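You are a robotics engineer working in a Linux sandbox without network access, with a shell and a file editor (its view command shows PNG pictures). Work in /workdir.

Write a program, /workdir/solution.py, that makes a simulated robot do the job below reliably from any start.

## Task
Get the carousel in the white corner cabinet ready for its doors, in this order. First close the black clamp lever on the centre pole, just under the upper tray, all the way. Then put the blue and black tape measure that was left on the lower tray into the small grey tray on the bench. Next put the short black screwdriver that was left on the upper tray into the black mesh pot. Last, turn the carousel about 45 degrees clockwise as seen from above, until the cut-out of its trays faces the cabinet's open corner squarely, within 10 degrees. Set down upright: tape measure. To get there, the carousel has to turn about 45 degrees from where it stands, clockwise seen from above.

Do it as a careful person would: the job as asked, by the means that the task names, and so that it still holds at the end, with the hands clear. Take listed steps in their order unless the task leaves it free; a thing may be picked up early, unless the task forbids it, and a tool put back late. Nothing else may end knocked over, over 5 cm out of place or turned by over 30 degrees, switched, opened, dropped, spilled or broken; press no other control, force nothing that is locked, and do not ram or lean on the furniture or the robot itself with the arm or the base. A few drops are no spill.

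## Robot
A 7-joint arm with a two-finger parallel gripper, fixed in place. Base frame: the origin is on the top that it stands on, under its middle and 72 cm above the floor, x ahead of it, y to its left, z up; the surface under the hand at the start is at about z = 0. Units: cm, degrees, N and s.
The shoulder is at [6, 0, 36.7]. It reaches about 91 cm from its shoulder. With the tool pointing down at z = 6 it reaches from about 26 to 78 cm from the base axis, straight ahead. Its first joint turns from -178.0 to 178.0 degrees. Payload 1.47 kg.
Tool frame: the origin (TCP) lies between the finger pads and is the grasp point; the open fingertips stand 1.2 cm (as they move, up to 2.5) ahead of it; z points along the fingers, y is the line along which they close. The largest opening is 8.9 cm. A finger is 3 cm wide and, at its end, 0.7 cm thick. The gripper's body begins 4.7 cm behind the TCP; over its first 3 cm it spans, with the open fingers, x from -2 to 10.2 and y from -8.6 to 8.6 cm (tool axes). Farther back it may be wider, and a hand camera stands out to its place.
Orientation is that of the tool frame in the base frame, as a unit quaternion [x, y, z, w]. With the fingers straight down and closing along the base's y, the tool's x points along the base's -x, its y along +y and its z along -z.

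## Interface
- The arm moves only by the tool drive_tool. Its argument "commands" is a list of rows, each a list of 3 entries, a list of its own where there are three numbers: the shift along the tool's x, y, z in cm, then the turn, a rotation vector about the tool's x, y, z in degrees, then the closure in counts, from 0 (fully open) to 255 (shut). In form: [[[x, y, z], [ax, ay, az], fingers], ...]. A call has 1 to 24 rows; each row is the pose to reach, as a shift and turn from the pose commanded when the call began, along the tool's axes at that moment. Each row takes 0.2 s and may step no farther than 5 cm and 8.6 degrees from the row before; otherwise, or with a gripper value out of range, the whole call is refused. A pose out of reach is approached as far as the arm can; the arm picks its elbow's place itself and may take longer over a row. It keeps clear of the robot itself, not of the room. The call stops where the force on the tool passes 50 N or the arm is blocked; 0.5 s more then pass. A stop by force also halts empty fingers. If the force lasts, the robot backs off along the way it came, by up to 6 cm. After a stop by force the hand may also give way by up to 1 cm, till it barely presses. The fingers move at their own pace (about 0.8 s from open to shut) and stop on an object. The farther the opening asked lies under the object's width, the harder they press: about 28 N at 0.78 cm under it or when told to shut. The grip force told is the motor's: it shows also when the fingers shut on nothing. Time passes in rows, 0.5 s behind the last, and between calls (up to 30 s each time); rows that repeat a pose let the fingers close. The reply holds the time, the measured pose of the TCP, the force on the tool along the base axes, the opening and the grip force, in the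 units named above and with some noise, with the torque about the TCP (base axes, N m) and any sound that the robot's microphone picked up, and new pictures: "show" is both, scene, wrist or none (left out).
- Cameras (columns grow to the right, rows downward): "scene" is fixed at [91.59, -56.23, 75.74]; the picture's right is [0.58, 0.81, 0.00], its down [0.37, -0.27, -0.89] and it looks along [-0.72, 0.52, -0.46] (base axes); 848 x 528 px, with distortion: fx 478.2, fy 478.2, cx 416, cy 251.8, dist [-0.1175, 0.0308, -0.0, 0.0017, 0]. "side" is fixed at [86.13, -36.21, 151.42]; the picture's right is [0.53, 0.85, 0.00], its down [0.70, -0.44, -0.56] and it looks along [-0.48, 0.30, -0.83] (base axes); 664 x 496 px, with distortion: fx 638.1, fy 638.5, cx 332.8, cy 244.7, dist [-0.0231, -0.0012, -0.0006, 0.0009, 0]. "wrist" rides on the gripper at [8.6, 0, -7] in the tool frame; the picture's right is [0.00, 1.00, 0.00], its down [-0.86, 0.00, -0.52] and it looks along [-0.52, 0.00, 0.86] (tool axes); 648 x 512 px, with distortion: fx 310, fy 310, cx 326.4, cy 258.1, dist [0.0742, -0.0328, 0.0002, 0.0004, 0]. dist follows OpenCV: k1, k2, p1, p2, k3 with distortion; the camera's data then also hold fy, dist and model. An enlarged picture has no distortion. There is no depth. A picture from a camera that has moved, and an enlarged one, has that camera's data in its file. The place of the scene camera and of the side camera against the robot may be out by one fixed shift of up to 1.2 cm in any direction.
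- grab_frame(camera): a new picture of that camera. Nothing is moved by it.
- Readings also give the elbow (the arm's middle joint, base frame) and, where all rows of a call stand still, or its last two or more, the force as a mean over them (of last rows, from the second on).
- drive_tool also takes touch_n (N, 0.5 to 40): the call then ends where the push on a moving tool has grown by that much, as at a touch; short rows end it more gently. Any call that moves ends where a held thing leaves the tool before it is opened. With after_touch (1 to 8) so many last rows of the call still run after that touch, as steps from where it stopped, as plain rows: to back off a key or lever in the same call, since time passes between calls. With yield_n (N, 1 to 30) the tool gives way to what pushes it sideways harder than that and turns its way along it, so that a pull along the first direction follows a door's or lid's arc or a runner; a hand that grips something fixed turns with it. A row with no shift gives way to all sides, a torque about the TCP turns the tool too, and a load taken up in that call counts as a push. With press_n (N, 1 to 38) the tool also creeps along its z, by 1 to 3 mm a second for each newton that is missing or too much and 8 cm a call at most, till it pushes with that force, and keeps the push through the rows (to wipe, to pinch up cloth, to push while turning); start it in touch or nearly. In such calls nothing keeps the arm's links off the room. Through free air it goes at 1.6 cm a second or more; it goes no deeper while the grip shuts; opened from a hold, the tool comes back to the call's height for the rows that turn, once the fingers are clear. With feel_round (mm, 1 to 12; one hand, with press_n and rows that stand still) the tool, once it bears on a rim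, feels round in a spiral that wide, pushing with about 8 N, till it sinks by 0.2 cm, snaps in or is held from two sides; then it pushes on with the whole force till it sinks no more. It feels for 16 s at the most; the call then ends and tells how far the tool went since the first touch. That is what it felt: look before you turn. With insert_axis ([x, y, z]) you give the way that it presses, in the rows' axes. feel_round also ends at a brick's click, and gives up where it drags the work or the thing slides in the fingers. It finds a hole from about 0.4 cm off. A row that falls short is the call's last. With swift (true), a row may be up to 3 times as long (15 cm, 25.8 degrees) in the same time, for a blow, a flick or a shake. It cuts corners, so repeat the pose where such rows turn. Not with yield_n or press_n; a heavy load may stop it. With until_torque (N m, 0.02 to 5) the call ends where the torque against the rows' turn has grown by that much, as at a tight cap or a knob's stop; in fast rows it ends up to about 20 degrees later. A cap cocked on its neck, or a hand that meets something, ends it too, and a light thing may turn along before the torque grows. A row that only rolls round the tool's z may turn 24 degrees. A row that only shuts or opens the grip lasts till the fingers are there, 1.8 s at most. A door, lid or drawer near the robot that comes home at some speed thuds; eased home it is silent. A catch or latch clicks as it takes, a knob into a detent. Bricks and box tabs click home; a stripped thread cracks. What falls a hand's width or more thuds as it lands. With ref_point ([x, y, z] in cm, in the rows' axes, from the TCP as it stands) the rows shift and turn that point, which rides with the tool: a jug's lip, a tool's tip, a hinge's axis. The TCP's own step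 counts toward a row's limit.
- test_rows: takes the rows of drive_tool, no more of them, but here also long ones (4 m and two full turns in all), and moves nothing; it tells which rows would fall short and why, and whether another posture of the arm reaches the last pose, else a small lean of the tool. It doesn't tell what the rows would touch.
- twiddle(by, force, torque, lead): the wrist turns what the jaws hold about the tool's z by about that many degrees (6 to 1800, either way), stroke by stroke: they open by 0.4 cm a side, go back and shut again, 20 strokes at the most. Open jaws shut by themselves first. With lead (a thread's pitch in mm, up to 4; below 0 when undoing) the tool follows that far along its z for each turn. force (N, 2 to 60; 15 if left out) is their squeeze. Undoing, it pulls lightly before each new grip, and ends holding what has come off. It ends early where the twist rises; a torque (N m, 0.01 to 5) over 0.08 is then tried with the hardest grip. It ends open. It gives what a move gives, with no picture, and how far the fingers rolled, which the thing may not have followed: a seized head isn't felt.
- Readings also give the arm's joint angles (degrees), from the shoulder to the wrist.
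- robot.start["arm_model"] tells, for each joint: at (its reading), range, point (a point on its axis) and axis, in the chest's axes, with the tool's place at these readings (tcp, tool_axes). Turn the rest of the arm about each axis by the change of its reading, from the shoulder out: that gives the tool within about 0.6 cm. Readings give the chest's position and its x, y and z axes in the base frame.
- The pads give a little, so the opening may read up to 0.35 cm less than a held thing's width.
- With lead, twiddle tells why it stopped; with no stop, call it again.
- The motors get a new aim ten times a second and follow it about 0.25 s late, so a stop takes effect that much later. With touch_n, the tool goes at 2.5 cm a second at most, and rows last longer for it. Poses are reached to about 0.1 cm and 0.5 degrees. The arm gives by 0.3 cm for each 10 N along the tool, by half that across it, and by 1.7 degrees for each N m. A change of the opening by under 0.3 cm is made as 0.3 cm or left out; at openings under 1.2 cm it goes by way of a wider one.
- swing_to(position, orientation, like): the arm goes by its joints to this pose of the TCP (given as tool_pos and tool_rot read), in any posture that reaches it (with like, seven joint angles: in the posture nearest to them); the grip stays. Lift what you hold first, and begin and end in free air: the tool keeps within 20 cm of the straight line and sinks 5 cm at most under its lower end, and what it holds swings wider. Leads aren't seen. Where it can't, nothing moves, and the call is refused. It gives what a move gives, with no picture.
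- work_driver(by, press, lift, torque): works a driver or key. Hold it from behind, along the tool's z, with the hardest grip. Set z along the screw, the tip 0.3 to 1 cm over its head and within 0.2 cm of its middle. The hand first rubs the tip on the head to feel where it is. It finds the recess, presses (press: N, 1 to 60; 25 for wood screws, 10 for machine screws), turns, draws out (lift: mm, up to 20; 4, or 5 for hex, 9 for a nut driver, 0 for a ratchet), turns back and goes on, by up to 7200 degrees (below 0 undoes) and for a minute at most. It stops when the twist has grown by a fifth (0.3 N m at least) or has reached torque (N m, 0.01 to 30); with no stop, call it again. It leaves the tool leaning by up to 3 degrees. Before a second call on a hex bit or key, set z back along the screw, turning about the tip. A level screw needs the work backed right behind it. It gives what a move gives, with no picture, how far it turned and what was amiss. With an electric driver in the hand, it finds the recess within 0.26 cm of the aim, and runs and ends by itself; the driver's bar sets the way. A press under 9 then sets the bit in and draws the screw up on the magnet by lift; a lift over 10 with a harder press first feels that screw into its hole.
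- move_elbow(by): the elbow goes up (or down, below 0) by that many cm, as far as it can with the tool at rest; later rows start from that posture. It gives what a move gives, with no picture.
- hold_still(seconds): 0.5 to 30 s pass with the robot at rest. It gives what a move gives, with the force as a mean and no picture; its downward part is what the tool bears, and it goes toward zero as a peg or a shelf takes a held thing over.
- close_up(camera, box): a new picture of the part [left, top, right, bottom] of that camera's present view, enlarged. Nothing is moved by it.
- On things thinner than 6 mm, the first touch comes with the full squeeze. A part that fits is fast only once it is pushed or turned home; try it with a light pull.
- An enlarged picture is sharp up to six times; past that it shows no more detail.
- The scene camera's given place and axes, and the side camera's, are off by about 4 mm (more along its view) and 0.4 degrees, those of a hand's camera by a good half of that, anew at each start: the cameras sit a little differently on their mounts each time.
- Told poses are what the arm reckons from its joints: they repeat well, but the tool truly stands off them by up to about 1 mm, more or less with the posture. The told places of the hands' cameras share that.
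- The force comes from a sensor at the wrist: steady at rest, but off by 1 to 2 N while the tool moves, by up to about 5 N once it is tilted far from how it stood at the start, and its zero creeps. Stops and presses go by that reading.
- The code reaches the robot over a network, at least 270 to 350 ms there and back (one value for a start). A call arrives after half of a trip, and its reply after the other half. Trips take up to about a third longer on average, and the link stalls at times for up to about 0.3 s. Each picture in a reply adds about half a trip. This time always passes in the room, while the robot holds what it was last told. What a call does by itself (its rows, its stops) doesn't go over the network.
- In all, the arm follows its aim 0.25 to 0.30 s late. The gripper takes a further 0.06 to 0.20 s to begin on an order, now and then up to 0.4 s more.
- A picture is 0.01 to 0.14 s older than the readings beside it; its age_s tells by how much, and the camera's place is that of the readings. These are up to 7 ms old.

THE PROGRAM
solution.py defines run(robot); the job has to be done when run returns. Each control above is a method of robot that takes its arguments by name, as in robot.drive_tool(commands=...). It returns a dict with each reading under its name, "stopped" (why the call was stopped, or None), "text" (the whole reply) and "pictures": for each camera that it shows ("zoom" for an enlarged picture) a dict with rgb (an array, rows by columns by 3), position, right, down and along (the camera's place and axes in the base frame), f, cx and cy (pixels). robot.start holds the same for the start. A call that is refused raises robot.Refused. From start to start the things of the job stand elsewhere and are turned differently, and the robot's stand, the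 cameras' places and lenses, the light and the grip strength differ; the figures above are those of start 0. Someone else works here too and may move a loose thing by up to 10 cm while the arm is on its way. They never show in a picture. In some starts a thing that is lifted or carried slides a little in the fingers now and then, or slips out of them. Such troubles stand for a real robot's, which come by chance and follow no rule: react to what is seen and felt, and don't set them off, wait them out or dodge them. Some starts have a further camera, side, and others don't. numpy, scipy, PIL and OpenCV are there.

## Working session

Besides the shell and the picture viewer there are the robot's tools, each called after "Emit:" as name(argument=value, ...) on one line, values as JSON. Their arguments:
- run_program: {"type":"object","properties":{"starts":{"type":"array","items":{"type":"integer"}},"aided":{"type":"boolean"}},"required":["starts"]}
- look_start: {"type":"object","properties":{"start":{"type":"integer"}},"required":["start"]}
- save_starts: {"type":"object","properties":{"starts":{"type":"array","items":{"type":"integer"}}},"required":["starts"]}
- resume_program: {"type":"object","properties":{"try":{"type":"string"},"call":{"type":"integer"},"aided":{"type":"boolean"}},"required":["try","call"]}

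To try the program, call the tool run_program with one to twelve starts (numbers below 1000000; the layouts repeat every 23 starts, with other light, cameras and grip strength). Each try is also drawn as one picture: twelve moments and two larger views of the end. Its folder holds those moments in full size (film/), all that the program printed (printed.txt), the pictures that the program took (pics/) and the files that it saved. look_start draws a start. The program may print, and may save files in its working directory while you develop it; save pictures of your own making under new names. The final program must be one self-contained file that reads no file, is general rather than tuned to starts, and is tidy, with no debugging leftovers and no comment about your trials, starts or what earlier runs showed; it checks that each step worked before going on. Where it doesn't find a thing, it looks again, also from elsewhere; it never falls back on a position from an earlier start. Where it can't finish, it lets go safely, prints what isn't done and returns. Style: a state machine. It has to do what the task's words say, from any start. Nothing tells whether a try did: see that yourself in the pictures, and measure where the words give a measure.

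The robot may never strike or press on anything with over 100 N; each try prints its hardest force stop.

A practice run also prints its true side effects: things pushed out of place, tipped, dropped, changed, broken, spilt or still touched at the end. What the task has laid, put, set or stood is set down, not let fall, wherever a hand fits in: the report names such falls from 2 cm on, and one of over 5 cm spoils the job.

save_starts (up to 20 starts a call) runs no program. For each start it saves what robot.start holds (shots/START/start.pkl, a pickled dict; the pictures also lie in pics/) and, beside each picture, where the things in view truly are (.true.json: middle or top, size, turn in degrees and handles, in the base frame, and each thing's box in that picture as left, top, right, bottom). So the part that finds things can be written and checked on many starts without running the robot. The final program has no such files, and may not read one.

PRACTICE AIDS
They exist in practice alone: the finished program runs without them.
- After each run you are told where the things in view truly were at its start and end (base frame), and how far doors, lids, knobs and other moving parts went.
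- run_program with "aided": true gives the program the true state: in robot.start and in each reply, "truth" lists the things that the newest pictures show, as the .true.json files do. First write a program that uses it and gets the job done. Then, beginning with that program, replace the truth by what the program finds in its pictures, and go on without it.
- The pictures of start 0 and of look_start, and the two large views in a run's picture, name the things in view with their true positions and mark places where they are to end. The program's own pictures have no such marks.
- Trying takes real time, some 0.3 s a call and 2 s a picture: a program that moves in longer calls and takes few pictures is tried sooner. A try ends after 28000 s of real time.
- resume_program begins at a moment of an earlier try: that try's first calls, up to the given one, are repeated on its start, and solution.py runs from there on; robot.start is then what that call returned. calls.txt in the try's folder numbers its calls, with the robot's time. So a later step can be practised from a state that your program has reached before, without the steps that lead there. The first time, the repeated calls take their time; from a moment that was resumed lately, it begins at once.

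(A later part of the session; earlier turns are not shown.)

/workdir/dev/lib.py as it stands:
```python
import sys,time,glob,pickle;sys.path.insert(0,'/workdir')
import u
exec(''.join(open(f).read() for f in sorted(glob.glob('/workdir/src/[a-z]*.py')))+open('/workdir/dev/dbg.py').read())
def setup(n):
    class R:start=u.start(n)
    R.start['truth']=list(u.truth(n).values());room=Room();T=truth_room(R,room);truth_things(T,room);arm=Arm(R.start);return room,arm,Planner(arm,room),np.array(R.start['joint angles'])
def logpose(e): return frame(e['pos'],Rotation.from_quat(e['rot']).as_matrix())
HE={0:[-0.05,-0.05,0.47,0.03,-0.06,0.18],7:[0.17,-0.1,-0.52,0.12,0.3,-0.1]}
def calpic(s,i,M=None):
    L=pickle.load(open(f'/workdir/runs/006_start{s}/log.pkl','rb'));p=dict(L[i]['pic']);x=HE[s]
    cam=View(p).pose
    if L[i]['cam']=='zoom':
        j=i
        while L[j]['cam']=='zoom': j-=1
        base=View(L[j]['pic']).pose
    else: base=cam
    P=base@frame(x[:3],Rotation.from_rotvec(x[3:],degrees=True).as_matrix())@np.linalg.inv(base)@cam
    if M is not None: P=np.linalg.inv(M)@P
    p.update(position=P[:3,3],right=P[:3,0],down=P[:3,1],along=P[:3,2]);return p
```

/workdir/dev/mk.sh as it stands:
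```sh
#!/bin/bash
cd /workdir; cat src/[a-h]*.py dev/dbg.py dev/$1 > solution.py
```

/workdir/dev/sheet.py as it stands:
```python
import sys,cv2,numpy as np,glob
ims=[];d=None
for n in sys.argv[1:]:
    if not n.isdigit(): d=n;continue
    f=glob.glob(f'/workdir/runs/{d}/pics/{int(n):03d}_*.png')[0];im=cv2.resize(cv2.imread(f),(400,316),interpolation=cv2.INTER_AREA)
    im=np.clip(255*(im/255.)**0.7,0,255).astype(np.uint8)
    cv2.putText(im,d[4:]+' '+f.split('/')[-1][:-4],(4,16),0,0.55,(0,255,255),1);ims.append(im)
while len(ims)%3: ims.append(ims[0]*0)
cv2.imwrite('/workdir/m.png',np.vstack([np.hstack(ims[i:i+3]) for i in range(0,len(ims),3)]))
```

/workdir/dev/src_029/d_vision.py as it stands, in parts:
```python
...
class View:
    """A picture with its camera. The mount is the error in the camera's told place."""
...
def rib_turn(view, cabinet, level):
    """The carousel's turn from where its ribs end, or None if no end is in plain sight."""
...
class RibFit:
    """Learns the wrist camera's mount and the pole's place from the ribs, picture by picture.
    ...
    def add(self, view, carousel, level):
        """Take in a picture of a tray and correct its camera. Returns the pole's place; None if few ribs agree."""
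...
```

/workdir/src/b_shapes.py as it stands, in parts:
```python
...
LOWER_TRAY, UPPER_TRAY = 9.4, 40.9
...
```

Emit:
run_program(starts=[111,112,113,114,115,116,117,118,119,120,121,122])

```text
start 111: the program ran to its end; ended at 378 s after 211 calls; force stops 0; side effects: none; picture: runs/030_start111/film.png
truly, at the start (base frame, cm): tray clamp lever middle [14.2, 63.0, 30.8], turned to 70.0 degrees (shut 0.0, open 70.0); tape measure middle [20.4, 38.0, 12.7], turned -66.0 degrees; grey fittings tray top [26.0, -34.1, 0.3], turned -46.0 degrees; stubby screwdriver middle [20.0, 51.1, 42.6], turned 125.0 degrees; pen pot middle [19.8, -15.7, 4.9], turned 112.0 degrees; carousel middle [18.8, 71.3, 16.2], turned to 45.0 degrees (shut 0.0, open 360.0); upper left door holder middle [24.1, 48.3, 82.1], turned to 18.0 degrees (shut 0.0, open 19.0)
truly, at the end (base frame, cm): tray clamp lever middle [16.7, 69.5, 31.4], turned to 0.0 degrees (shut 0.0, open 70.0); tape measure middle [27.9, -32.5, 3.7], turned 133.0 degrees; grey fittings tray top [26.0, -34.1, 0.3], turned -46.0 degrees; stubby screwdriver middle [19.3, -15.4, 4.0], turned -150.0 degrees; pen pot middle [19.8, -15.6, 4.9], turned 112.0 degrees; carousel middle [21.0, 72.4, 16.2], turned to 0.1 degrees (shut 0.0, open 360.0); upper left door holder middle [8.2, 51.7, 82.1], turned to 0.2 degrees (shut 0.0, open 19.0); upper right door holder middle [34.3, 51.7, 82.1], turned to 0.2 degrees (shut 0.0, open 19.0)
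truly, parts that move: tray clamp lever turns from 0 (shut) to 70 (open) degrees: 70 at the start, 0 to 70 on the way, 0 at the end; carousel turns from 0 (shut) to 360 (open) degrees: 45 at the start, 0.1 to 45 on the way, 0.1 at the end; upper left door holder turns from 0 (shut) to 19 (open) degrees: 18 at the start, 0.2 to 18 on the way, 0.2 at the end; upper right door holder turns from 0 (shut) to 19 (open) degrees: 18 at the start, 0.2 to 18 on the way, 0.2 at the end; upper carousel tray slides from 0 (shut) to 120 (open) mm: -70 at the start, -70 to -70 on the way, -70 at the end; screwdriver reverse button slides from 0 (shut) to 3 (open) mm: -0 at the start, -0 to -0 on the way, -0 at the end; screwdriver forward button slides from 0 (shut) to 3 (open) mm: -0 at the start, -0 to -0 on the way, -0 at the end; lower left door holder turns from 0 (shut) to 19 (open) degrees: 18 at the start, 0.2 to 18 on the way, 0.2 at the end
lever: survey
lever: find_things
lever: check_lever
lever: close_lever
lever: check_lever
tape: pick
tape: place
tape: check_placed
driver: pick
driver: place
  setback: the held thing left the fingers
driver: recover
driver: pick
driver: place
driver: pick
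driver: place
driver: check_placed
turn: check_turn
turn: turn_carousel
turn: check_turn
The job is done.

start 112: the program ran to its end; ended at 356 s after 194 calls; force stops 0; side effects: none; picture: runs/030_start112/film.png
truly, at the start (base frame, cm): tray clamp lever middle [14.2, 63.0, 30.8], turned to 70.0 degrees (shut 0.0, open 70.0); tape measure middle [17.2, 57.4, 12.7], turned 150.0 degrees; grey fittings tray top [32.4, -31.5, 0.3], turned -179.0 degrees; stubby screwdriver middle [7.0, 56.4, 42.6], turned 118.0 degrees; pen pot middle [10.6, -20.8, 4.9], turned 125.0 degrees; carousel middle [18.8, 71.3, 16.2], turned to 45.0 degrees (shut 0.0, open 360.0); upper left door holder middle [24.1, 48.3, 82.1], turned to 18.0 degrees (shut 0.0, open 19.0)
truly, at the end (base frame, cm): tray clamp lever middle [16.7, 69.5, 31.4], turned to 0.0 degrees (shut 0.0, open 70.0); tape measure middle [32.4, -29.1, 3.7], turned 151.0 degrees; grey fittings tray top [32.4, -31.5, 0.3], turned -179.0 degrees; stubby screwdriver middle [9.9, -19.7, 5.2], turned -61.0 degrees; pen pot middle [10.6, -20.8, 4.9], turned 125.0 degrees; carousel middle [21.0, 72.4, 16.2], turned to 0.1 degrees (shut 0.0, open 360.0); upper left door holder middle [8.2, 51.7, 82.1], turned to 0.2 degrees (shut 0.0, open 19.0); upper right door holder middle [34.3, 51.7, 82.1], turned to 0.2 degrees (shut 0.0, open 19.0)
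truly, parts that move: tray clamp lever turns from 0 (shut) to 70 (open) degrees: 70 at the start, 0 to 70 on the way, 0 at the end; carousel turns from 0 (shut) to 360 (open) degrees: 45 at the start, 0.1 to 45 on the way, 0.1 at the end; upper left door holder turns from 0 (shut) to 19 (open) degrees: 18 at the start, 0.2 to 18 on the way, 0.2 at the end; upper carousel tray slides from 0 (shut) to 120 (open) mm: -70 at the start, -70 to -70 on the way, -70 at the end; screwdriver reverse button slides from 0 (shut) to 3 (open) mm: -0 at the start, -0 to -0 on the way, -0 at the end; lower left door holder turns from 0 (shut) to 19 (open) degrees: 18 at the start, 0.2 to 18 on the way, 0.2 at the end; screwdriver bit holder turns from 0 (shut) to 360 (open) degrees: 0 at the start, 0 to 0 on the way, 0 at the end; lower right door holder turns from 0 (shut) to 19 (open) degrees: 18 at the start, 18 to 18 on the way, 18 at the end
lever: survey
lever: find_things
lever: check_lever
lever: close_lever
lever: check_lever
tape: pick
tape: place
tape: check_placed
driver: pick
driver: place
  setback: the held thing left the fingers
driver: recover
driver: pick
driver: place
driver: check_placed
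turn: check_turn
turn: turn_carousel
turn: check_turn
The job is done.

start 113: the program ran to its end; ended at 296 s after 170 calls; force stops 0; side effects: none; picture: runs/030_start113/film.png
truly, at the start (base frame, cm): tray clamp lever middle [21.3, 55.9, 30.8], turned to 70.0 degrees (shut 0.0, open 70.0); tape measure middle [17.9, 42.0, 12.7], turned -61.0 degrees; grey fittings tray top [36.2, -32.0, 0.3], turned -101.0 degrees; stubby screwdriver middle [22.1, 45.4, 42.6], turned 132.0 degrees; pen pot middle [17.4, -16.5, 4.9], turned -169.0 degrees; carousel middle [25.9, 64.3, 16.2], turned to 45.0 degrees (shut 0.0, open 360.0); upper left door holder middle [31.2, 41.2, 82.1], turned to 18.0 degrees (shut 0.0, open 19.0)
truly, at the end (base frame, cm): tray clamp lever middle [23.8, 62.5, 31.4], turned to 0.0 degrees (shut 0.0, open 70.0); tape measure middle [36.4, -31.8, 3.7], turned -131.0 degrees; stubby screwdriver middle [18.5, -16.3, 4.8], turned -168.0 degrees; pen pot middle [17.5, -16.6, 4.9], turned -169.0 degrees; carousel middle [28.1, 65.3, 16.2], turned to 0.1 degrees (shut 0.0, open 360.0); upper left door holder middle [15.3, 44.6, 82.1], turned to 0.2 degrees (shut 0.0, open 19.0); upper right door holder middle [41.4, 44.7, 82.1], turned to 0.2 degrees (shut 0.0, open 19.0)
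truly, parts that move: tray clamp lever turns from 0 (shut) to 70 (open) degrees: 70 at the start, 0 to 70 on the way, 0 at the end; carousel turns from 0 (shut) to 360 (open) degrees: 45 at the start, 0.1 to 45 on the way, 0.1 at the end; upper left door holder turns from 0 (shut) to 19 (open) degrees: 18 at the start, 0.2 to 18 on the way, 0.2 at the end; upper carousel tray slides from 0 (shut) to 120 (open) mm: -70 at the start, -70 to -70 on the way, -70 at the end; screwdriver reverse button slides from 0 (shut) to 3 (open) mm: -0 at the start, -0 to -0 on the way, -0 at the end; screwdriver forward button slides from 0 (shut) to 3 (open) mm: -0 at the start, -0 to -0 on the way, -0 at the end; screwdriver bit holder turns from 0 (shut) to 360 (open) degrees: 0 at the start, 0 to 0 on the way, 0 at the end; lower right door holder turns from 0 (shut) to 19 (open) degrees: 18 at the start, 18 to 18 on the way, 18 at the end
lever: survey
lever: find_things
lever: check_lever
lever: close_lever
lever: check_lever
tape: pick
tape: place
tape: check_placed
driver: pick
driver: place
driver: check_placed
turn: check_turn
turn: turn_carousel
turn: check_turn
The job is done.

start 114: the program ran to its end; ended at 389 s after 215 calls; force stops 0; side effects: none; picture: runs/030_start114/film.png
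truly, at the start (base frame, cm): tray clamp lever middle [14.2, 63.0, 30.8], turned to 70.0 degrees (shut 0.0, open 70.0); tape measure middle [5.8, 42.8, 12.7], turned 11.0 degrees; grey fittings tray top [26.8, -35.6, 0.3], turned 141.0 degrees; stubby screwdriver middle [16.4, 47.9, 42.6], turned -53.0 degrees; pen pot middle [24.0, -17.0, 4.9], turned -102.0 degrees; carousel middle [18.8, 71.3, 16.2], turned to 45.0 degrees (shut 0.0, open 360.0); upper left door holder middle [24.1, 48.3, 82.1], turned to 18.0 degrees (shut 0.0, open 19.0)
truly, at the end (base frame, cm): tray clamp lever middle [16.7, 69.5, 31.4], turned to 0.0 degrees (shut 0.0, open 70.0); tape measure middle [28.3, -33.4, 3.7], turned -39.0 degrees; stubby screwdriver middle [23.5, -17.7, 5.2], turned 64.0 degrees; pen pot middle [23.9, -17.1, 4.9], turned -102.0 degrees; carousel middle [21.0, 72.4, 16.2], turned to 0.1 degrees (shut 0.0, open 360.0); upper left door holder middle [8.2, 51.7, 82.1], turned to 0.2 degrees (shut 0.0, open 19.0); upper right door holder middle [34.3, 51.7, 82.1], turned to 0.2 degrees (shut 0.0, open 19.0)
truly, parts that move: tray clamp lever turns from 0 (shut) to 70 (open) degrees: 70 at the start, -0 to 70 on the way, 0 at the end; carousel turns from 0 (shut) to 360 (open) degrees: 45 at the start, 0.1 to 45 on the way, 0.1 at the end; upper left door holder turns from 0 (shut) to 19 (open) degrees: 18 at the start, 0.2 to 18 on the way, 0.2 at the end; upper carousel tray slides from 0 (shut) to 120 (open) mm: -70 at the start, -70 to -70 on the way, -70 at the end; screwdriver reverse button slides from 0 (shut) to 3 (open) mm: -0 at the start, -0 to -0 on the way, -0 at the end; lower left door holder turns from 0 (shut) to 19 (open) degrees: 18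 at the start, 0.2 to 18 on the way, 0.2 at the end; screwdriver forward button slides from 0 (shut) to 3 (open) mm: -0 at the start, -0 to -0 on the way, -0 at the end; screwdriver bit holder turns from 0 (shut) to 360 (open) degrees: 0 at the start, 0 to 0 on the way, 0 at the end
lever: survey
lever: find_things
lever: check_lever
lever: close_lever
lever: check_lever
tape: pick
tape: place
tape: check_placed
driver: pick
driver: place
driver: pick
driver: place
driver: check_placed
turn: check_turn
turn: turn_carousel
turn: check_turn
The job is done.

start 115: the program ran to its end; ended at 377 s after 207 calls; force stops 0; side effects: none; picture: runs/030_start115/film.png
truly, at the start (base frame, cm): tray clamp lever middle [14.2, 63.0, 30.8], turned to 70.0 degrees (shut 0.0, open 70.0); tape measure middle [20.8, 35.5, 12.7], turned 128.0 degrees; grey fittings tray top [27.4, -26.9, 0.3], turned -54.0 degrees; stubby screwdriver middle [13.5, 45.8, 42.6], turned -141.0 degrees; pen pot middle [9.9, -18.9, 4.9], turned 19.0 degrees; carousel middle [18.8, 71.3, 16.2], turned to 45.0 degrees (shut 0.0, open 360.0); upper left door holder middle [24.1, 48.3, 82.1], turned to 18.0 degrees (shut 0.0, open 19.0)
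truly, at the end (base frame, cm): tray clamp lever middle [16.7, 69.5, 31.4], turned to 0.0 degrees (shut 0.0, open 70.0); tape measure middle [27.4, -26.8, 3.7], turned 36.0 degrees; stubby screwdriver middle [8.9, -19.4, 5.2], turned 33.0 degrees; pen pot middle [9.9, -18.9, 4.9], turned 19.0 degrees; carousel middle [21.0, 72.4, 16.2], turned to 0.1 degrees (shut 0.0, open 360.0); upper left door holder middle [8.2, 51.7, 82.1], turned to 0.2 degrees (shut 0.0, open 19.0); upper right door holder middle [34.3, 51.7, 82.1], turned to 0.2 degrees (shut 0.0, open 19.0)
truly, parts that move: tray clamp lever turns from 0 (shut) to 70 (open) degrees: 70 at the start, 0 to 70 on the way, 0 at the end; carousel turns from 0 (shut) to 360 (open) degrees: 45 at the start, 0.1 to 45 on the way, 0.1 at the end; upper left door holder turns from 0 (shut) to 19 (open) degrees: 18 at the start, 0.2 to 18 on the way, 0.2 at the end; upper carousel tray slides from 0 (shut) to 120 (open) mm: -70 at the start, -70 to -70 on the way, -70 at the end; screwdriver reverse button slides from 0 (shut) to 3 (open) mm: -0 at the start, -0 to -0 on the way, -0 at the end; screwdriver forward button slides from 0 (shut) to 3 (open) mm: -0 at the start, -0 to -0 on the way, -0 at the end; lower left door holder turns from 0 (shut) to 19 (open) degrees: 18 at the start, 0.2 to 18 on the way, 0.2 at the end; screwdriver bit holder turns from 0 (shut) to 360 (open) degrees: 0 at the start, 0 to 0 on the way, 0 at the end
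lever: survey
lever: find_things
lever: check_lever
lever: close_lever
lever: check_lever
tape: pick
tape: place
tape: check_placed
driver: pick
driver: place
driver: pick
driver: place
driver: check_placed
turn: check_turn
turn: turn_carousel
turn: check_turn
The job is done.

start 116: the program ran to its end; ended at 321 s after 194 calls; force stops 0; side effects: none; picture: runs/030_start116/film.png
truly, at the start (base frame, cm): tray clamp lever middle [21.2, 55.9, 30.8], turned to 70.0 degrees (shut 0.0, open 70.0); tape measure middle [27.2, 28.7, 12.7], turned 118.0 degrees; grey fittings tray top [35.1, -39.3, 0.3], turned -160.0 degrees; stubby screwdriver middle [15.4, 41.4, 42.6], turned 62.0 degrees; pen pot middle [19.6, -26.2, 4.9], turned 43.0 degrees; carousel middle [25.9, 64.3, 16.2], turned to 45.0 degrees (shut 0.0, open 360.0); upper left door holder middle [31.2, 41.2, 82.1], turned to 18.0 degrees (shut 0.0, open 19.0)
truly, at the end (base frame, cm): tray clamp lever middle [25.9, 58.4, 31.4], turned to 0.1 degrees (shut 0.0, open 70.0); tape measure middle [36.2, -39.3, 3.7], turned -10.0 degrees; grey fittings tray top [35.5, -39.2, 0.3], turned -159.0 degrees; stubby screwdriver middle [19.8, -25.8, 4.3], turned 31.0 degrees; pen pot middle [19.5, -26.3, 4.9], turned 43.0 degrees; carousel middle [25.4, 63.5, 16.2], turned to 62.0 degrees (shut 0.0, open 360.0); upper left door holder middle [37.2, 43.0, 82.1], turned to 18.0 degrees (shut 0.0, open 19.0)
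truly, parts that move: tray clamp lever turns from 0 (shut) to 70 (open) degrees: 70 at the start, 0.1 to 70 on the way, 0.1 at the end; carousel turns from 0 (shut) to 360 (open) degrees: 45 at the start, 45 to 62 on the way, 62 at the end; upper left door holder turns from 0 (shut) to 19 (open) degrees: 18 at the start, 18 to 18 on the way, 18 at the end; upper carousel tray slides from 0 (shut) to 120 (open) mm: -70 at the start, -70 to -70 on the way, -70 at the end; screwdriver reverse button slides from 0 (shut) to 3 (open) mm: -0 at the start, -0 to -0 on the way, -0 at the end; screwdriver forward button slides from 0 (shut) to 3 (open) mm: -0 at the start, -0 to -0 on the way, -0 at the end; screwdriver bit holder turns from 0 (shut) to 360 (open) degrees: 0 at the start, 0 to 0 on the way, 0 at the end; lower left door holder turns from 0 (shut) to 19 (open) degrees: 18 at the start, 18 to 18 on the way, 18 at the end
lever: survey
lever: find_things
lever: check_lever
lever: close_lever
lever: check_lever
tape: pick
tape: place
  setback: the tape met something on its way down
tape: place
  setback: the tape met something on its way down
tape: place
  setback: the tape met something on its way down
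tape: place
  setback: the tape met something on its way down
tape: place
tape: check_placed
driver: pick
driver: place
driver: check_placed
turn: check_turn
turn: turn_carousel
  setback: the carousel's rail is out of reach
turn: turn_carousel
  setback: the carousel's rail is out of reach
turn: turn_carousel
  setback: the carousel's rail is out of reach
turn: turn_carousel
  setback: the carousel's rail is out of reach
turn: turn_carousel
  setback: the carousel's rail is out of reach
turn: turn_carousel
  setback: the carousel's rail is out of reach
turn: turn_carousel
  setback: the carousel's rail is out of reach
turn: turn_carousel
  setback: the carousel's rail is out of reach
Not done: turning the carousel square

start 117: the program ran to its end; ended at 391 s after 232 calls; force stops 0; side effects: none; picture: runs/030_start117/film.png
truly, at the start (base frame, cm): tray clamp lever middle [17.7, 59.4, 30.8], turned to 70.0 degrees (shut 0.0, open 70.0); tape measure middle [21.5, 50.6, 12.7], turned -78.0 degrees; grey fittings tray top [19.5, -29.6, 0.3], turned 139.0 degrees; stubby screwdriver middle [23.8, 39.8, 42.6], turned -58.0 degrees; pen pot middle [10.9, -18.5, 4.9], turned -169.0 degrees; carousel middle [22.4, 67.8, 16.2], turned to 45.0 degrees (shut 0.0, open 360.0)
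truly, at the end (base frame, cm): tray clamp lever middle [20.3, 66.0, 31.4], turned to 0.0 degrees (shut 0.0, open 70.0); tape measure middle [18.1, -31.3, 3.7], turned -132.0 degrees; stubby screwdriver middle [10.3, -18.2, 5.2], turned -11.0 degrees; pen pot middle [10.8, -18.5, 4.9], turned -169.0 degrees; carousel middle [24.5, 68.9, 16.2], turned to 0.2 degrees (shut 0.0, open 360.0); upper left door holder middle [11.7, 48.1, 82.1], turned to 0.3 degrees (shut 0.0, open 19.0); upper right door holder middle [37.9, 48.2, 82.1], turned to 0.3 degrees (shut 0.0, open 19.0)
truly, parts that move: tray clamp lever turns from 0 (shut) to 70 (open) degrees: 70 at the start, 0 to 70 on the way, 0 at the end; carousel turns from 0 (shut) to 360 (open) degrees: 45 at the start, 0.2 to 45 on the way, 0.2 at the end; upper left door holder turns from 0 (shut) to 19 (open) degrees: 18 at the start, 0.3 to 18 on the way, 0.3 at the end; upper right door holder turns from 0 (shut) to 19 (open) degrees: 18 at the start, 0.3 to 18 on the way, 0.3 at the end; upper carousel tray slides from 0 (shut) to 120 (open) mm: -70 at the start, -70 to -70 on the way, -70 at the end; screwdriver reverse button slides from 0 (shut) to 3 (open) mm: -0 at the start, -0 to -0 on the way, -0 at the end; screwdriver forward button slides from 0 (shut) to 3 (open) mm: -0 at the start, -0 to -0 on the way, -0 at the end; screwdriver bit holder turns from 0 (shut) to 360 (open) degrees: 0 at the start, 0 to 0 on the way, 0 at the end
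lever: survey
lever: find_things
lever: check_lever
lever: close_lever
lever: check_lever
tape: pick
tape: place
tape: check_placed
driver: pick
driver: place
driver: pick
driver: place
driver: check_placed
turn: check_turn
turn: turn_carousel
turn: check_turn
The job is done.

start 118: the program ran to its end; ended at 345 s after 192 calls; force stops 0; side effects: none; picture: runs/030_start118/film.png
truly, at the start (base frame, cm): tray clamp lever middle [14.2, 63.0, 30.8], turned to 70.0 degrees (shut 0.0, open 70.0); tape measure middle [7.9, 37.8, 12.7], turned 74.0 degrees; grey fittings tray top [32.5, -36.6, 0.3], turned 107.0 degrees; stubby screwdriver middle [19.4, 51.6, 42.6], turned 70.0 degrees; pen pot middle [19.0, -20.0, 4.9], turned 139.0 degrees; carousel middle [18.9, 71.3, 16.2], turned to 45.0 degrees (shut 0.0, open 360.0); upper left door holder middle [24.2, 48.3, 82.1], turned to 18.0 degrees (shut 0.0, open 19.0)
truly, at the end (base frame, cm): tray clamp lever middle [16.7, 69.5, 31.4], turned to 0.0 degrees (shut 0.0, open 70.0); tape measure middle [32.2, -35.4, 3.7], turned -74.0 degrees; grey fittings tray top [32.5, -36.6, 0.3], turned 107.0 degrees; stubby screwdriver middle [19.0, -20.0, 3.8], turned -150.0 degrees; pen pot middle [19.0, -20.0, 4.9], turned 139.0 degrees; carousel middle [21.0, 72.4, 16.2], turned to -0.0 degrees (shut 0.0, open 360.0); upper right door holder middle [34.3, 51.7, 82.1], turned to 0.1 degrees (shut 0.0, open 19.0); upper left door holder middle [8.1, 51.7, 82.1], turned to 0.1 degrees (shut 0.0, open 19.0)
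truly, parts that move: tray clamp lever turns from 0 (shut) to 70 (open) degrees: 70 at the start, 0 to 70 on the way, 0 at the end; carousel turns from 0 (shut) to 360 (open) degrees: 45 at the start, -0 to 45 on the way, -0 at the end; upper left door holder turns from 0 (shut) to 19 (open) degrees: 18 at the start, 0.1 to 18 on the way, 0.1 at the end; upper carousel tray slides from 0 (shut) to 120 (open) mm: -70 at the start, -70 to -70 on the way, -70 at the end; screwdriver reverse button slides from 0 (shut) to 3 (open) mm: -0 at the start, -0 to -0 on the way, -0 at the end; lower left door holder turns from 0 (shut) to 19 (open) degrees: 18 at the start, 0.1 to 18 on the way, 0.1 at the end; screwdriver forward button slides from 0 (shut) to 3 (open) mm: -0 at the start, -0 to -0 on the way, -0 at the end; screwdriver bit holder turns from 0 (shut) to 360 (open) degrees: 0 at the start, 0 to 0 on the way, 0 at the end
lever: survey
lever: find_things
lever: check_lever
lever: close_lever
lever: check_lever
tape: pick
tape: place
tape: check_placed
driver: pick
driver: place
driver: check_placed
turn: check_turn
turn: turn_carousel
turn: check_turn
The job is done.

start 119: the program ran to its end; ended at 338 s after 190 calls; force stops 0; side effects: none; picture: runs/030_start119/film.png
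truly, at the start (base frame, cm): tray clamp lever middle [14.2, 63.0, 30.8], turned to 70.0 degrees (shut 0.0, open 70.0); tape measure middle [10.1, 45.4, 12.7], turned 169.0 degrees; grey fittings tray top [35.0, -33.1, 0.3], turned -145.0 degrees; stubby screwdriver middle [11.9, 53.2, 42.6], turned 104.0 degrees; pen pot middle [18.3, -22.3, 4.9], turned -67.0 degrees; carousel middle [18.8, 71.3, 16.2], turned to 45.0 degrees (shut 0.0, open 360.0); upper left door holder middle [24.1, 48.3, 82.1], turned to 18.0 degrees (shut 0.0, open 19.0)
truly, at the end (base frame, cm): tray clamp lever middle [16.7, 69.5, 31.4], turned to 0.0 degrees (shut 0.0, open 70.0); tape measure middle [36.6, -35.0, 3.7], turned 36.0 degrees; grey fittings tray top [35.0, -33.2, 0.3], turned -145.0 degrees; stubby screwdriver middle [18.8, -21.1, 5.0], turned -101.0 degrees; pen pot middle [18.3, -22.2, 4.9], turned -67.0 degrees; carousel middle [21.0, 72.4, 16.2], turned to -0.1 degrees (shut 0.0, open 360.0); upper right door holder middle [34.2, 51.7, 82.1], turned to 0.2 degrees (shut 0.0, open 19.0); upper left door holder middle [8.1, 51.7, 82.1], turned to 0.2 degrees (shut 0.0, open 19.0)
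truly, parts that move: tray clamp lever turns from 0 (shut) to 70 (open) degrees: 70 at the start, -0 to 70 on the way, 0 at the end; carousel turns from 0 (shut) to 360 (open) degrees: 45 at the start, -0.1 to 45.1 on the way, -0.1 at the end; upper left door holder turns from 0 (shut) to 19 (open) degrees: 18 at the start, 0.2 to 18 on the way, 0.2 at the end; upper right door holder turns from 0 (shut) to 19 (open) degrees: 18 at the start, 0.2 to 18 on the way, 0.2 at the end; upper carousel tray slides from 0 (shut) to 120 (open) mm: -70 at the start, -70 to -70 on the way, -70 at the end; screwdriver reverse button slides from 0 (shut) to 3 (open) mm: -0 at the start, -0 to -0 on the way, -0 at the end; lower left door holder turns from 0 (shut) to 19 (open) degrees: 18 at the start, 0.2 to 18 on the way, 0.2 at the end; screwdriver forward button slides from 0 (shut) to 3 (open) mm: -0 at the start, -0 to -0 on the way, -0 at the end
lever: survey
lever: find_things
lever: check_lever
lever: close_lever
lever: check_lever
tape: pick
tape: place
tape: check_placed
driver: pick
driver: place
driver: check_placed
turn: check_turn
turn: turn_carousel
turn: check_turn
The job is done.

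start 120: the program ran to its end; ended at 294 s after 169 calls; force stops 0; side effects: none; picture: runs/030_start120/film.png
truly, at the start (base frame, cm): tray clamp lever middle [17.7, 59.4, 30.8], turned to 70.0 degrees (shut 0.0, open 70.0); tape measure middle [9.7, 36.3, 12.7], turned -61.0 degrees; grey fittings tray top [34.5, -31.1, 0.3], turned -16.0 degrees; stubby screwdriver middle [20.9, 32.0, 42.6], turned -149.0 degrees; pen pot middle [13.5, -21.3, 4.9], turned -145.0 degrees; carousel middle [22.4, 67.8, 16.2], turned to 45.0 degrees (shut 0.0, open 360.0); upper left door holder middle [27.7, 44.7, 82.1], turned to 18.0 degrees (shut 0.0, open 19.0)
truly, at the end (base frame, cm): tray clamp lever middle [20.2, 66.0, 31.4], turned to 0.0 degrees (shut 0.0, open 70.0); tape measure middle [34.5, -31.1, 3.7], turned 120.0 degrees; grey fittings tray top [34.5, -31.1, 0.3], turned -16.0 degrees; stubby screwdriver middle [14.7, -21.4, 4.9], turned 172.0 degrees; pen pot middle [13.6, -21.3, 4.9], turned -145.0 degrees; carousel middle [24.5, 68.9, 16.2], turned to 0.1 degrees (shut 0.0, open 360.0); upper left door holder middle [11.7, 48.1, 82.1], turned to 0.2 degrees (shut 0.0, open 19.0); upper right door holder middle [37.8, 48.2, 82.1], turned to 0.2 degrees (shut 0.0, open 19.0)
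truly, parts that move: tray clamp lever turns from 0 (shut) to 70 (open) degrees: 70 at the start, 0 to 70 on the way, 0 at the end; carousel turns from 0 (shut) to 360 (open) degrees: 45 at the start, 0.1 to 45 on the way, 0.1 at the end; upper left door holder turns from 0 (shut) to 19 (open) degrees: 18 at the start, 0.2 to 18 on the way, 0.2 at the end; upper right door holder turns from 0 (shut) to 19 (open) degrees: 18 at the start, 0.2 to 18 on the way, 0.2 at the end; upper carousel tray slides from 0 (shut) to 120 (open) mm: -70 at the start, -70 to -70 on the way, -70 at the end; screwdriver reverse button slides from 0 (shut) to 3 (open) mm: -0 at the start, -0 to -0 on the way, -0 at the end; screwdriver forward button slides from 0 (shut) to 3 (open) mm: -0 at the start, -0 to -0 on the way, -0 at the end; screwdriver bit holder turns from 0 (shut) to 360 (open) degrees: 0 at the start, 0 to 0 on the way, 0 at the end
lever: survey
lever: find_things
lever: check_lever
lever: close_lever
lever: check_lever
tape: pick
tape: place
tape: check_placed
driver: pick
driver: place
driver: check_placed
turn: check_turn
turn: turn_carousel
turn: check_turn
The job is done.

start 121: the program ran to its end; ended at 350 s after 193 calls; force stops 0; side effects: none; picture: runs/030_start121/film.png
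truly, at the start (base frame, cm): tray clamp lever middle [14.2, 63.0, 30.8], turned to 70.0 degrees (shut 0.0, open 70.0); tape measure middle [17.5, 45.9, 12.7], turned -132.0 degrees; grey fittings tray top [30.3, -36.7, 0.3], turned -17.0 degrees; stubby screwdriver middle [18.9, 52.1, 42.6], turned 124.0 degrees; pen pot middle [13.0, -22.1, 4.9], turned -176.0 degrees; carousel middle [18.8, 71.3, 16.2], turned to 45.0 degrees (shut 0.0, open 360.0); upper left door holder middle [24.1, 48.3, 82.1], turned to 18.0 degrees (shut 0.0, open 19.0)
truly, at the end (base frame, cm): tray clamp lever middle [16.7, 69.5, 31.4], turned to 0.0 degrees (shut 0.0, open 70.0); tape measure middle [29.1, -35.9, 3.7], turned -108.0 degrees; grey fittings tray top [30.3, -36.7, 0.3], turned -17.0 degrees; stubby screwdriver middle [14.1, -21.8, 4.8], turned -162.0 degrees; pen pot middle [13.1, -22.0, 4.9], turned -176.0 degrees; carousel middle [21.0, 72.4, 16.2], turned to 0.1 degrees (shut 0.0, open 360.0); upper left door holder middle [8.2, 51.7, 82.1], turned to 0.2 degrees (shut 0.0, open 19.0); upper right door holder middle [34.3, 51.7, 82.1], turned to 0.2 degrees (shut 0.0, open 19.0)
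truly, parts that move: tray clamp lever turns from 0 (shut) to 70 (open) degrees: 70 at the start, 0 to 70 on the way, 0 at the end; carousel turns from 0 (shut) to 360 (open) degrees: 45 at the start, 0.1 to 45 on the way, 0.1 at the end; upper left door holder turns from 0 (shut) to 19 (open) degrees: 18 at the start, 0.2 to 18 on the way, 0.2 at the end; upper carousel tray slides from 0 (shut) to 120 (open) mm: -70 at the start, -70 to -70 on the way, -70 at the end; screwdriver reverse button slides from 0 (shut) to 3 (open) mm: -0 at the start, -0 to -0 on the way, -0 at the end; screwdriver forward button slides from 0 (shut) to 3 (open) mm: -0 at the start, -0 to -0 on the way, -0 at the end; lower left door holder turns from 0 (shut) to 19 (open) degrees: 18 at the start, 0.2 to 18 on the way, 0.2 at the end; screwdriver bit holder turns from 0 (shut) to 360 (open) degrees: 0 at the start, 0 to 0 on the way, 0 at the end
lever: survey
lever: find_things
lever: check_lever
lever: close_lever
lever: check_lever
tape: pick
tape: place
tape: check_placed
driver: pick
driver: place
driver: check_placed
turn: check_turn
turn: turn_carousel
turn: check_turn
The job is done.

start 122: the program ran to its end; ended at 355 s after 202 calls; force stops 0; side effects: none; picture: runs/030_start122/film.png
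truly, at the start (base frame, cm): tray clamp lever middle [21.2, 55.9, 30.8], turned to 70.0 degrees (shut 0.0, open 70.0); tape measure middle [29.6, 46.5, 12.7], turned 80.0 degrees; grey fittings tray top [33.5, -37.1, 0.3], turned -58.0 degrees; stubby screwdriver middle [17.6, 50.3, 42.6], turned 141.0 degrees; pen pot middle [18.5, -23.3, 4.9], turned 13.0 degrees; carousel middle [25.9, 64.3, 16.2], turned to 45.0 degrees (shut 0.0, open 360.0); upper left door holder middle [31.2, 41.2, 82.1], turned to 18.0 degrees (shut 0.0, open 19.0); upper right door holder middle [49.3, 59.3, 82.1], turned to 18.0 degrees (shut 0.0, open 19.0)
truly, at the end (base frame, cm): tray clamp lever middle [23.8, 62.5, 31.4], turned to 0.0 degrees (shut 0.0, open 70.0); tape measure middle [33.6, -37.0, 3.7], turned 17.0 degrees; grey fittings tray top [33.5, -37.1, 0.3], turned -58.0 degrees; stubby screwdriver middle [18.4, -22.5, 4.8], turned -93.0 degrees; pen pot middle [18.5, -23.2, 4.9], turned 13.0 degrees; carousel middle [28.1, 65.3, 16.2], turned to -0.1 degrees (shut 0.0, open 360.0); upper right door holder middle [41.3, 44.6, 82.1], turned to 0.1 degrees (shut 0.0, open 19.0); upper left door holder middle [15.2, 44.7, 82.1], turned to 0.1 degrees (shut 0.0, open 19.0)
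truly, parts that move: tray clamp lever turns from 0 (shut) to 70 (open) degrees: 70 at the start, -0 to 70 on the way, 0 at the end; carousel turns from 0 (shut) to 360 (open) degrees: 45 at the start, -0.1 to 45 on the way, -0.1 at the end; upper left door holder turns from 0 (shut) to 19 (open) degrees: 18 at the start, 0.1 to 18 on the way, 0.1 at the end; upper right door holder turns from 0 (shut) to 19 (open) degrees: 18 at the start, 0.1 to 18 on the way, 0.1 at the end; screwdriver reverse button slides from 0 (shut) to 3 (open) mm: -0 at the start, -0 to -0 on the way, -0 at the end; screwdriver forward button slides from 0 (shut) to 3 (open) mm: -0 at the start, -0 to -0 on the way, -0 at the end; screwdriver bit holder turns from 0 (shut) to 360 (open) degrees: 0 at the start, 0 to 0 on the way, 0 at the end; lower left door holder turns from 0 (shut) to 19 (open) degrees: 18 at the start, 0.1 to 18 on the way, 0.1 at the end
lever: survey
lever: find_things
lever: check_lever
lever: close_lever
lever: check_lever
tape: pick
tape: place
tape: check_placed
driver: pick
driver: place
driver: check_placed
turn: check_turn
turn: turn_carousel
  setback: the carousel's rail is out of reach
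turn: turn_carousel
turn: check_turn
The job is done.
```

View /workdir/runs/030_start116/film.png

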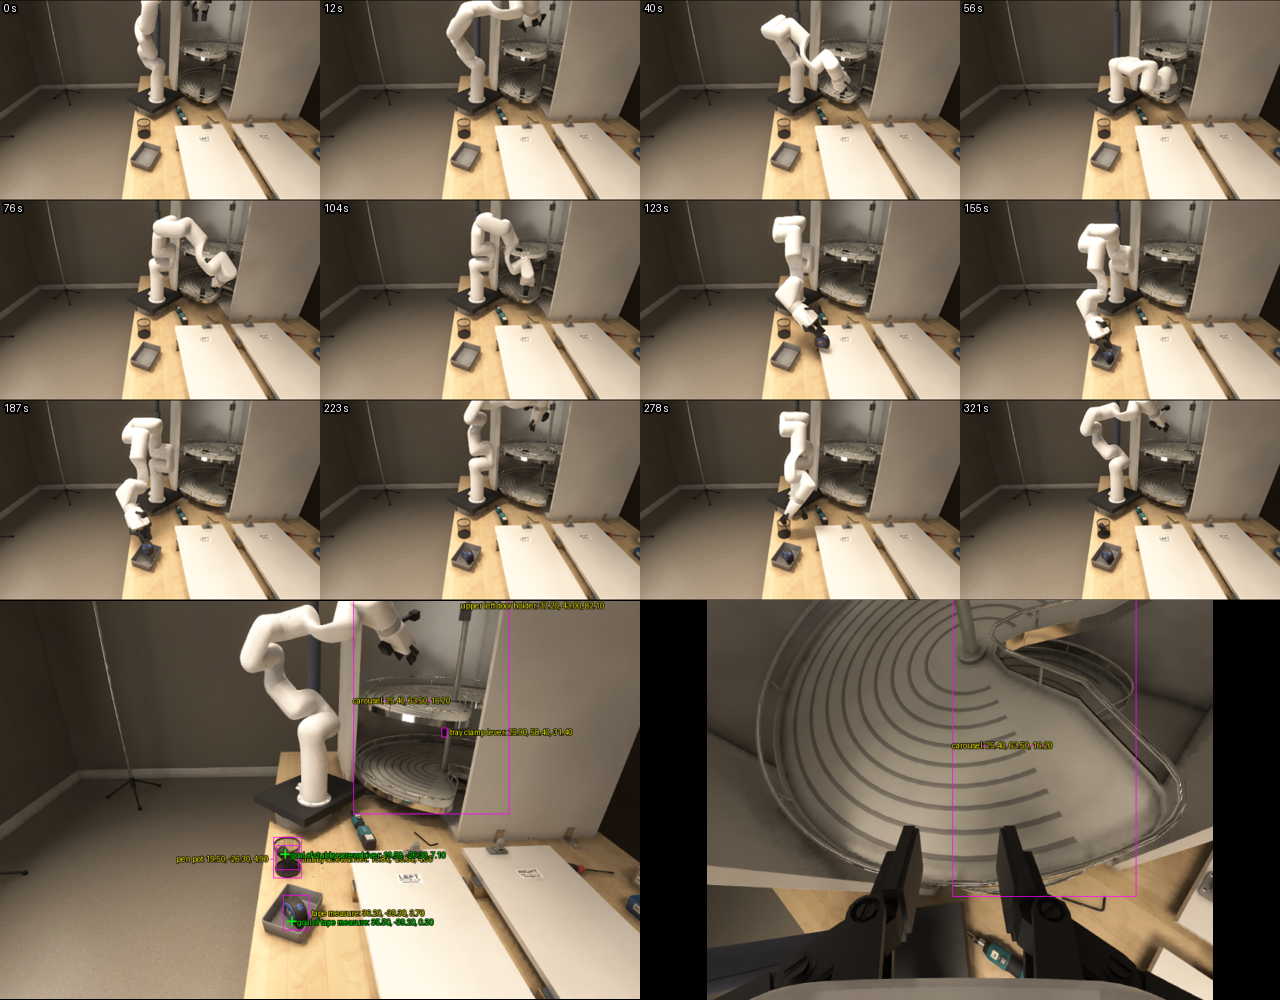

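```bash
cd /workdir/runs/030_start116 && ls . pics film | head -120 && cut -c1-170 calls.txt | head -200
```

```text
.:
calls.txt
film
film.png
pics
printed.txt
solution.py

film:
00_0s.png
01_12s.png
02_40s.png
03_56s.png
04_76s.png
05_104s.png
06_123s.png
07_155s.png
08_187s.png
09_223s.png
10_278s.png
11_321s.png

pics:
000_scene.json
000_scene.png
000_side.json
000_side.png
000_wrist.json
000_wrist.png
001_wrist.json
001_wrist.png
002_scene.json
002_scene.png
003_side.json
003_side.png
006_wrist.json
006_wrist.png
008_wrist.json
008_wrist.png
011_wrist.json
011_wrist.png
012_zoom.json
012_zoom.png
016_wrist.json
016_wrist.png
017_zoom.json
017_zoom.png
018_wrist.json
018_wrist.png
019_zoom.json
019_zoom.png
023_wrist.json
023_wrist.png
024_zoom.json
024_zoom.png
025_wrist.json
025_wrist.png
028_wrist.json
028_wrist.png
029_zoom.json
029_zoom.png
059_wrist.json
059_wrist.png
060_zoom.json
060_zoom.png
061_wrist.json
061_wrist.png
062_zoom.json
062_zoom.png
068_wrist.json
068_wrist.png
099_wrist.json
099_wrist.png
102_wrist.json
102_wrist.png
103_wrist.json
103_wrist.png
110_wrist.json
110_wrist.png
112_wrist.json
112_wrist.png
113_wrist.json
113_wrist.png
121_wrist.json
121_wrist.png
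123_wrist.json
123_wrist.png
124_wrist.json
124_wrist.png
131_wrist.json
131_wrist.png
134_wrist.json
134_wrist.png
135_wrist.json
135_wrist.png
142_wrist.json
142_wrist.png
144_wrist.json
144_wrist.png
145_wrist.json
145_wrist.png
155_wrist.json
155_wrist.png
156_zoom.json
156_zoom.png
158_zoom.json
158_zoom.png
163_wrist.json
163_wrist.png
164_zoom.json
164_zoom.png
173_wrist.json
173_wrist.png
196_wrist.json
196_wrist.png
198_wrist.json
198_wrist.png
199_wrist.json
199_wrist.png
213_wrist.json
1 0.2 s grab_frame
2 0.7 s grab_frame
3 1.2 s grab_frame
4 6.3 s swing_to
5 6.7 s grab_frame
6 8.8 s swing_to
7 9.2 s grab_frame
8 12.1 s swing_to
9 12.4 s grab_frame
10 13.2 s close_up
11 15.4 s swing_to
12 17.8 s swing_to
13 18.1 s grab_frame
14 18.8 s close_up
15 19.4 s grab_frame
16 20.1 s close_up
17 22.9 s swing_to
18 24.7 s swing_to
19 25.1 s grab_frame
20 26.3 s close_up
21 27.8 s grab_frame
22 30.5 s swing_to
23 30.8 s grab_frame
24 31.4 s close_up
25 34.2 s drive_tool
26 40.3 s swing_to
27 42.0 s swing_to
28 43.7 s swing_to
29 45.3 s swing_to
30 46.8 s swing_to
31 48.0 s swing_to
32 49.2 s swing_to
33 50.6 s swing_to
34 52.1 s swing_to
35 53.4 s swing_to
36 54.5 s swing_to
37 55.6 s swing_to
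38 56.7 s swing_to
39 62.4 s drive_tool
40 65.2 s drive_tool
41 66.8 s drive_tool
42 69.4 s swing_to
43 71.0 s swing_to
44 72.3 s swing_to
45 73.9 s swing_to
46 75.8 s drive_tool
47 76.1 s grab_frame
48 76.7 s close_up
49 77.3 s grab_frame
50 79.4 s close_up
51 84.6 s drive_tool
52 88.5 s swing_to
53 92.4 s swing_to
54 92.7 s grab_frame
55 97.3 s drive_tool
56 99.0 s drive_tool
57 101.1 s drive_tool
58 104.2 s swing_to
59 105.4 s swing_to
60 106.5 s swing_to
61 107.7 s swing_to
62 108.8 s swing_to
63 109.9 s swing_to
64 111.1 s swing_to
65 112.2 s swing_to
66 113.3 s swing_to
67 114.4 s swing_to
68 115.5 s swing_to
69 116.7 s swing_to
70 117.8 s swing_to
71 119.0 s swing_to
72 120.1 s swing_to
73 121.3 s swing_to
74 122.4 s swing_to
75 123.5 s swing_to
76 124.6 s swing_to
77 125.7 s swing_to
78 126.8 s swing_to
79 127.9 s swing_to
80 128.3 s grab_frame
81 130.8 s drive_tool
82 131.1 s grab_frame
83 131.6 s grab_frame
84 134.6 s drive_tool
85 135.9 s drive_tool
86 139.3 s drive_tool
87 141.3 s drive_tool
88 143.0 s swing_to
89 143.4 s grab_frame
90 145.8 s drive_tool
91 146.2 s grab_frame
92 146.7 s grab_frame
93 149.8 s drive_tool
94 151.1 s drive_tool
95 154.5 s drive_tool
96 156.4 s drive_tool
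97 158.0 s swing_to
98 158.4 s grab_frame
99 160.9 s drive_tool
100 161.2 s grab_frame
101 161.7 s grab_frame
102 165.0 s drive_tool
103 166.3 s drive_tool
104 169.7 s drive_tool
105 171.6 s drive_tool
106 173.3 s swing_to
107 173.7 s grab_frame
108 176.2 s drive_tool
109 176.5 s grab_frame
110 177.0 s grab_frame
111 179.9 s drive_tool
112 181.1 s drive_tool
113 184.8 s drive_tool
114 186.7 s drive_tool
115 188.3 s swing_to
116 188.7 s grab_frame
117 191.3 s drive_tool
118 191.6 s grab_frame
119 192.1 s grab_frame
120 195.2 s drive_tool
121 196.5 s drive_tool
122 199.8 s drive_tool
123 201.1 s drive_tool
124 203.3 s drive_tool
125 205.7 s swing_to
126 207.9 s swing_to
127 209.5 s drive_tool
128 209.9 s grab_frame
129 210.6 s close_up
130 211.7 s close_up
131 214.3 s swing_to
132 216.7 s swing_to
133 218.3 s swing_to
134 220.7 s swing_to
135 221.1 s grab_frame
136 222.6 s close_up
137 226.4 s drive_tool
138 229.1 s swing_to
139 230.8 s swing_to
140 232.3 s swing_to
141 233.6 s swing_to
142 234.9 s swing_to
143 235.3 s grab_frame
144 240.0 s drive_tool
145 242.2 s drive_tool
146 244.3 s drive_tool
147 247.5 s swing_to
148 248.7 s swing_to
149 249.8 s swing_to
150 251.0 s swing_to
151 252.2 s swing_to
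152 253.5 s swing_to
153 254.7 s swing_to
154 255.8 s swing_to
155 257.0 s swing_to
156 258.2 s swing_to
157 259.4 s swing_to
158 260.6 s swing_to
159 261.8 s swing_to
160 262.9 s swing_to
161 264.1 s swing_to
162 265.3 s swing_to
163 266.5 s swing_to
164 266.9 s grab_frame
165 268.7 s drive_tool
166 269.0 s grab_frame
167 269.6 s grab_frame
168 271.7 s drive_tool
169 273.0 s drive_tool
170 278.3 s drive_tool
171 281.6 s drive_tool
172 282.8 s drive_tool
173 284.2 s hold_still
174 286.5 s drive_tool
175 287.9 s hold_still
176 291.4 s drive_tool
177 293.9 s swing_to
178 295.6 s drive_tool
179 295.9 s grab_frame
180 296.5 s close_up
181 297.4 s close_up
182 299.6 s swing_to
183 301.0 s swing_to
184 302.4 s swing_to
185 303.8 s swing_to
186 304.2 s grab_frame
187 306.1 s drive_tool
188 308.1 s drive_tool
189 310.2 s drive_tool
190 312.2 s drive_tool
191 314.3 s drive_tool
192 316.2 s drive_tool
193 318.3 s drive_tool
194 320.4 s drive_tool
```

```bash
cd /workdir/dev && python3 sheet.py 030_start116 28 59 61 68 99 102 103 110 145 163 173 196
```

```text
(no output)
```

View /workdir/m.png

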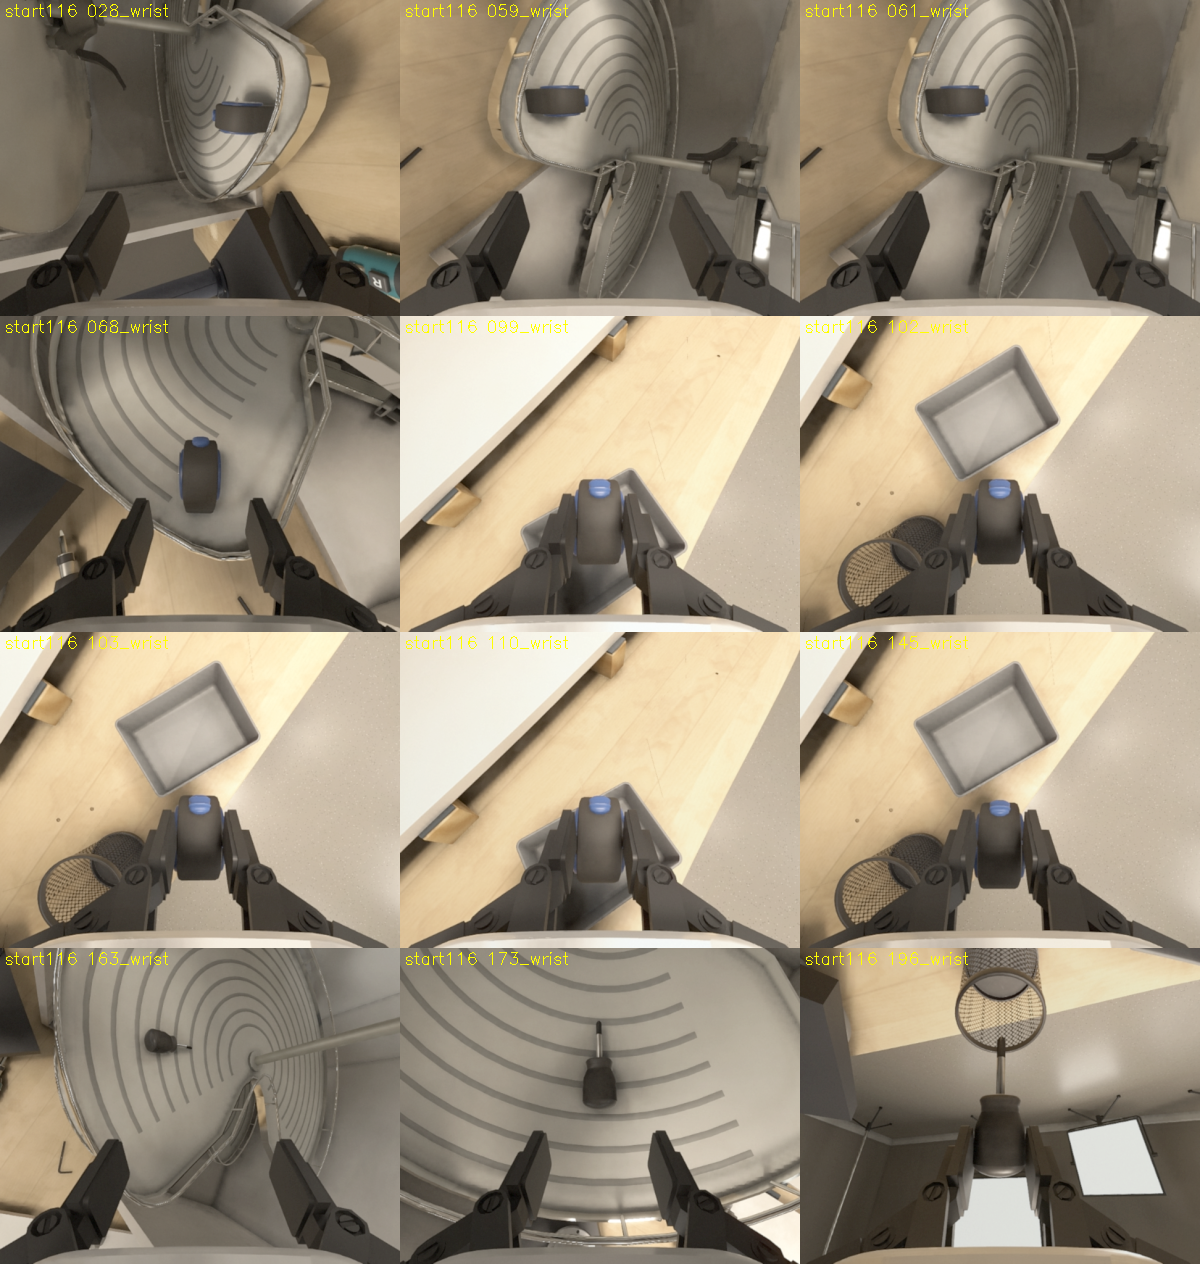

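```bash
cd /workdir/dev && cat > y1.py <<'E'
from lib import *
import json,os
from PIL import Image
def pic(run,n):
    f=glob.glob(f'/workdir/runs/{run}/pics/{n:03d}_*.json')[0];d=json.load(open(f));d['rgb']=np.array(Image.open(f[:-5]+'.png').convert('RGB'));return d
if __name__=='__main__':
    run=sys.argv[1];s=int(run.split('start')[1]);room,arm,pl,q=setup(s%23);R=RibFit()
    for a in sys.argv[2:]:
        n,l=int(a[:-1]),UPPER_TRAY if a[-1]=='u' else LOWER_TRAY
        p=pic(run,n);v=View(p,R.mount);pole=R.add(v,room.carousel,l)
        print(n,p.get('time_s'),None if pole is None else np.round(pole-room.cabinet[:3,3],2),rib_turn(v,room.cabinet,l))
E
cat ../runs/030_start116/pics/028_wrist.json; echo; python3 y1.py 030_start116 1u 6u 8u 11u 23l 28l 59l 61l 68l 163u 173u; cd .. && bash dev/mk.sh run.py
```

```text
{"position": [40.34, 10.12, 26.98], "right": [0.1818, -0.2931, -0.9386], "down": [-0.6848, -0.7228, 0.0929], "along": [-0.7057, 0.6259, -0.3322], "f": 310.0, "cx": 326.4, "cy": 258.1, "fy": 310.0, "dist": [0.0742, -0.0328, 0.0002, 0.0004, 0], "model": "radial", "age_s": 0.019}
1 None None None
6 None [-0.07  0.03  0.  ] 44.5
8 None [ 0.03 -0.01  0.  ] 44.5
11 None [-0.03  0.03  0.  ] 44.5
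23 None [0.01 0.07 0.  ] 44.5
28 None [0.02 0.01 0.  ] None
59 None [-0.01  0.03  0.  ] 44.5
61 None [-0.01  0.02  0.  ] 44.5
68 None [ 0.01 -0.01  0.  ] 44.75
163 None [-0.  0.  0.] 62.0
173 None [0.01 0.02 0.  ] 61.75
```

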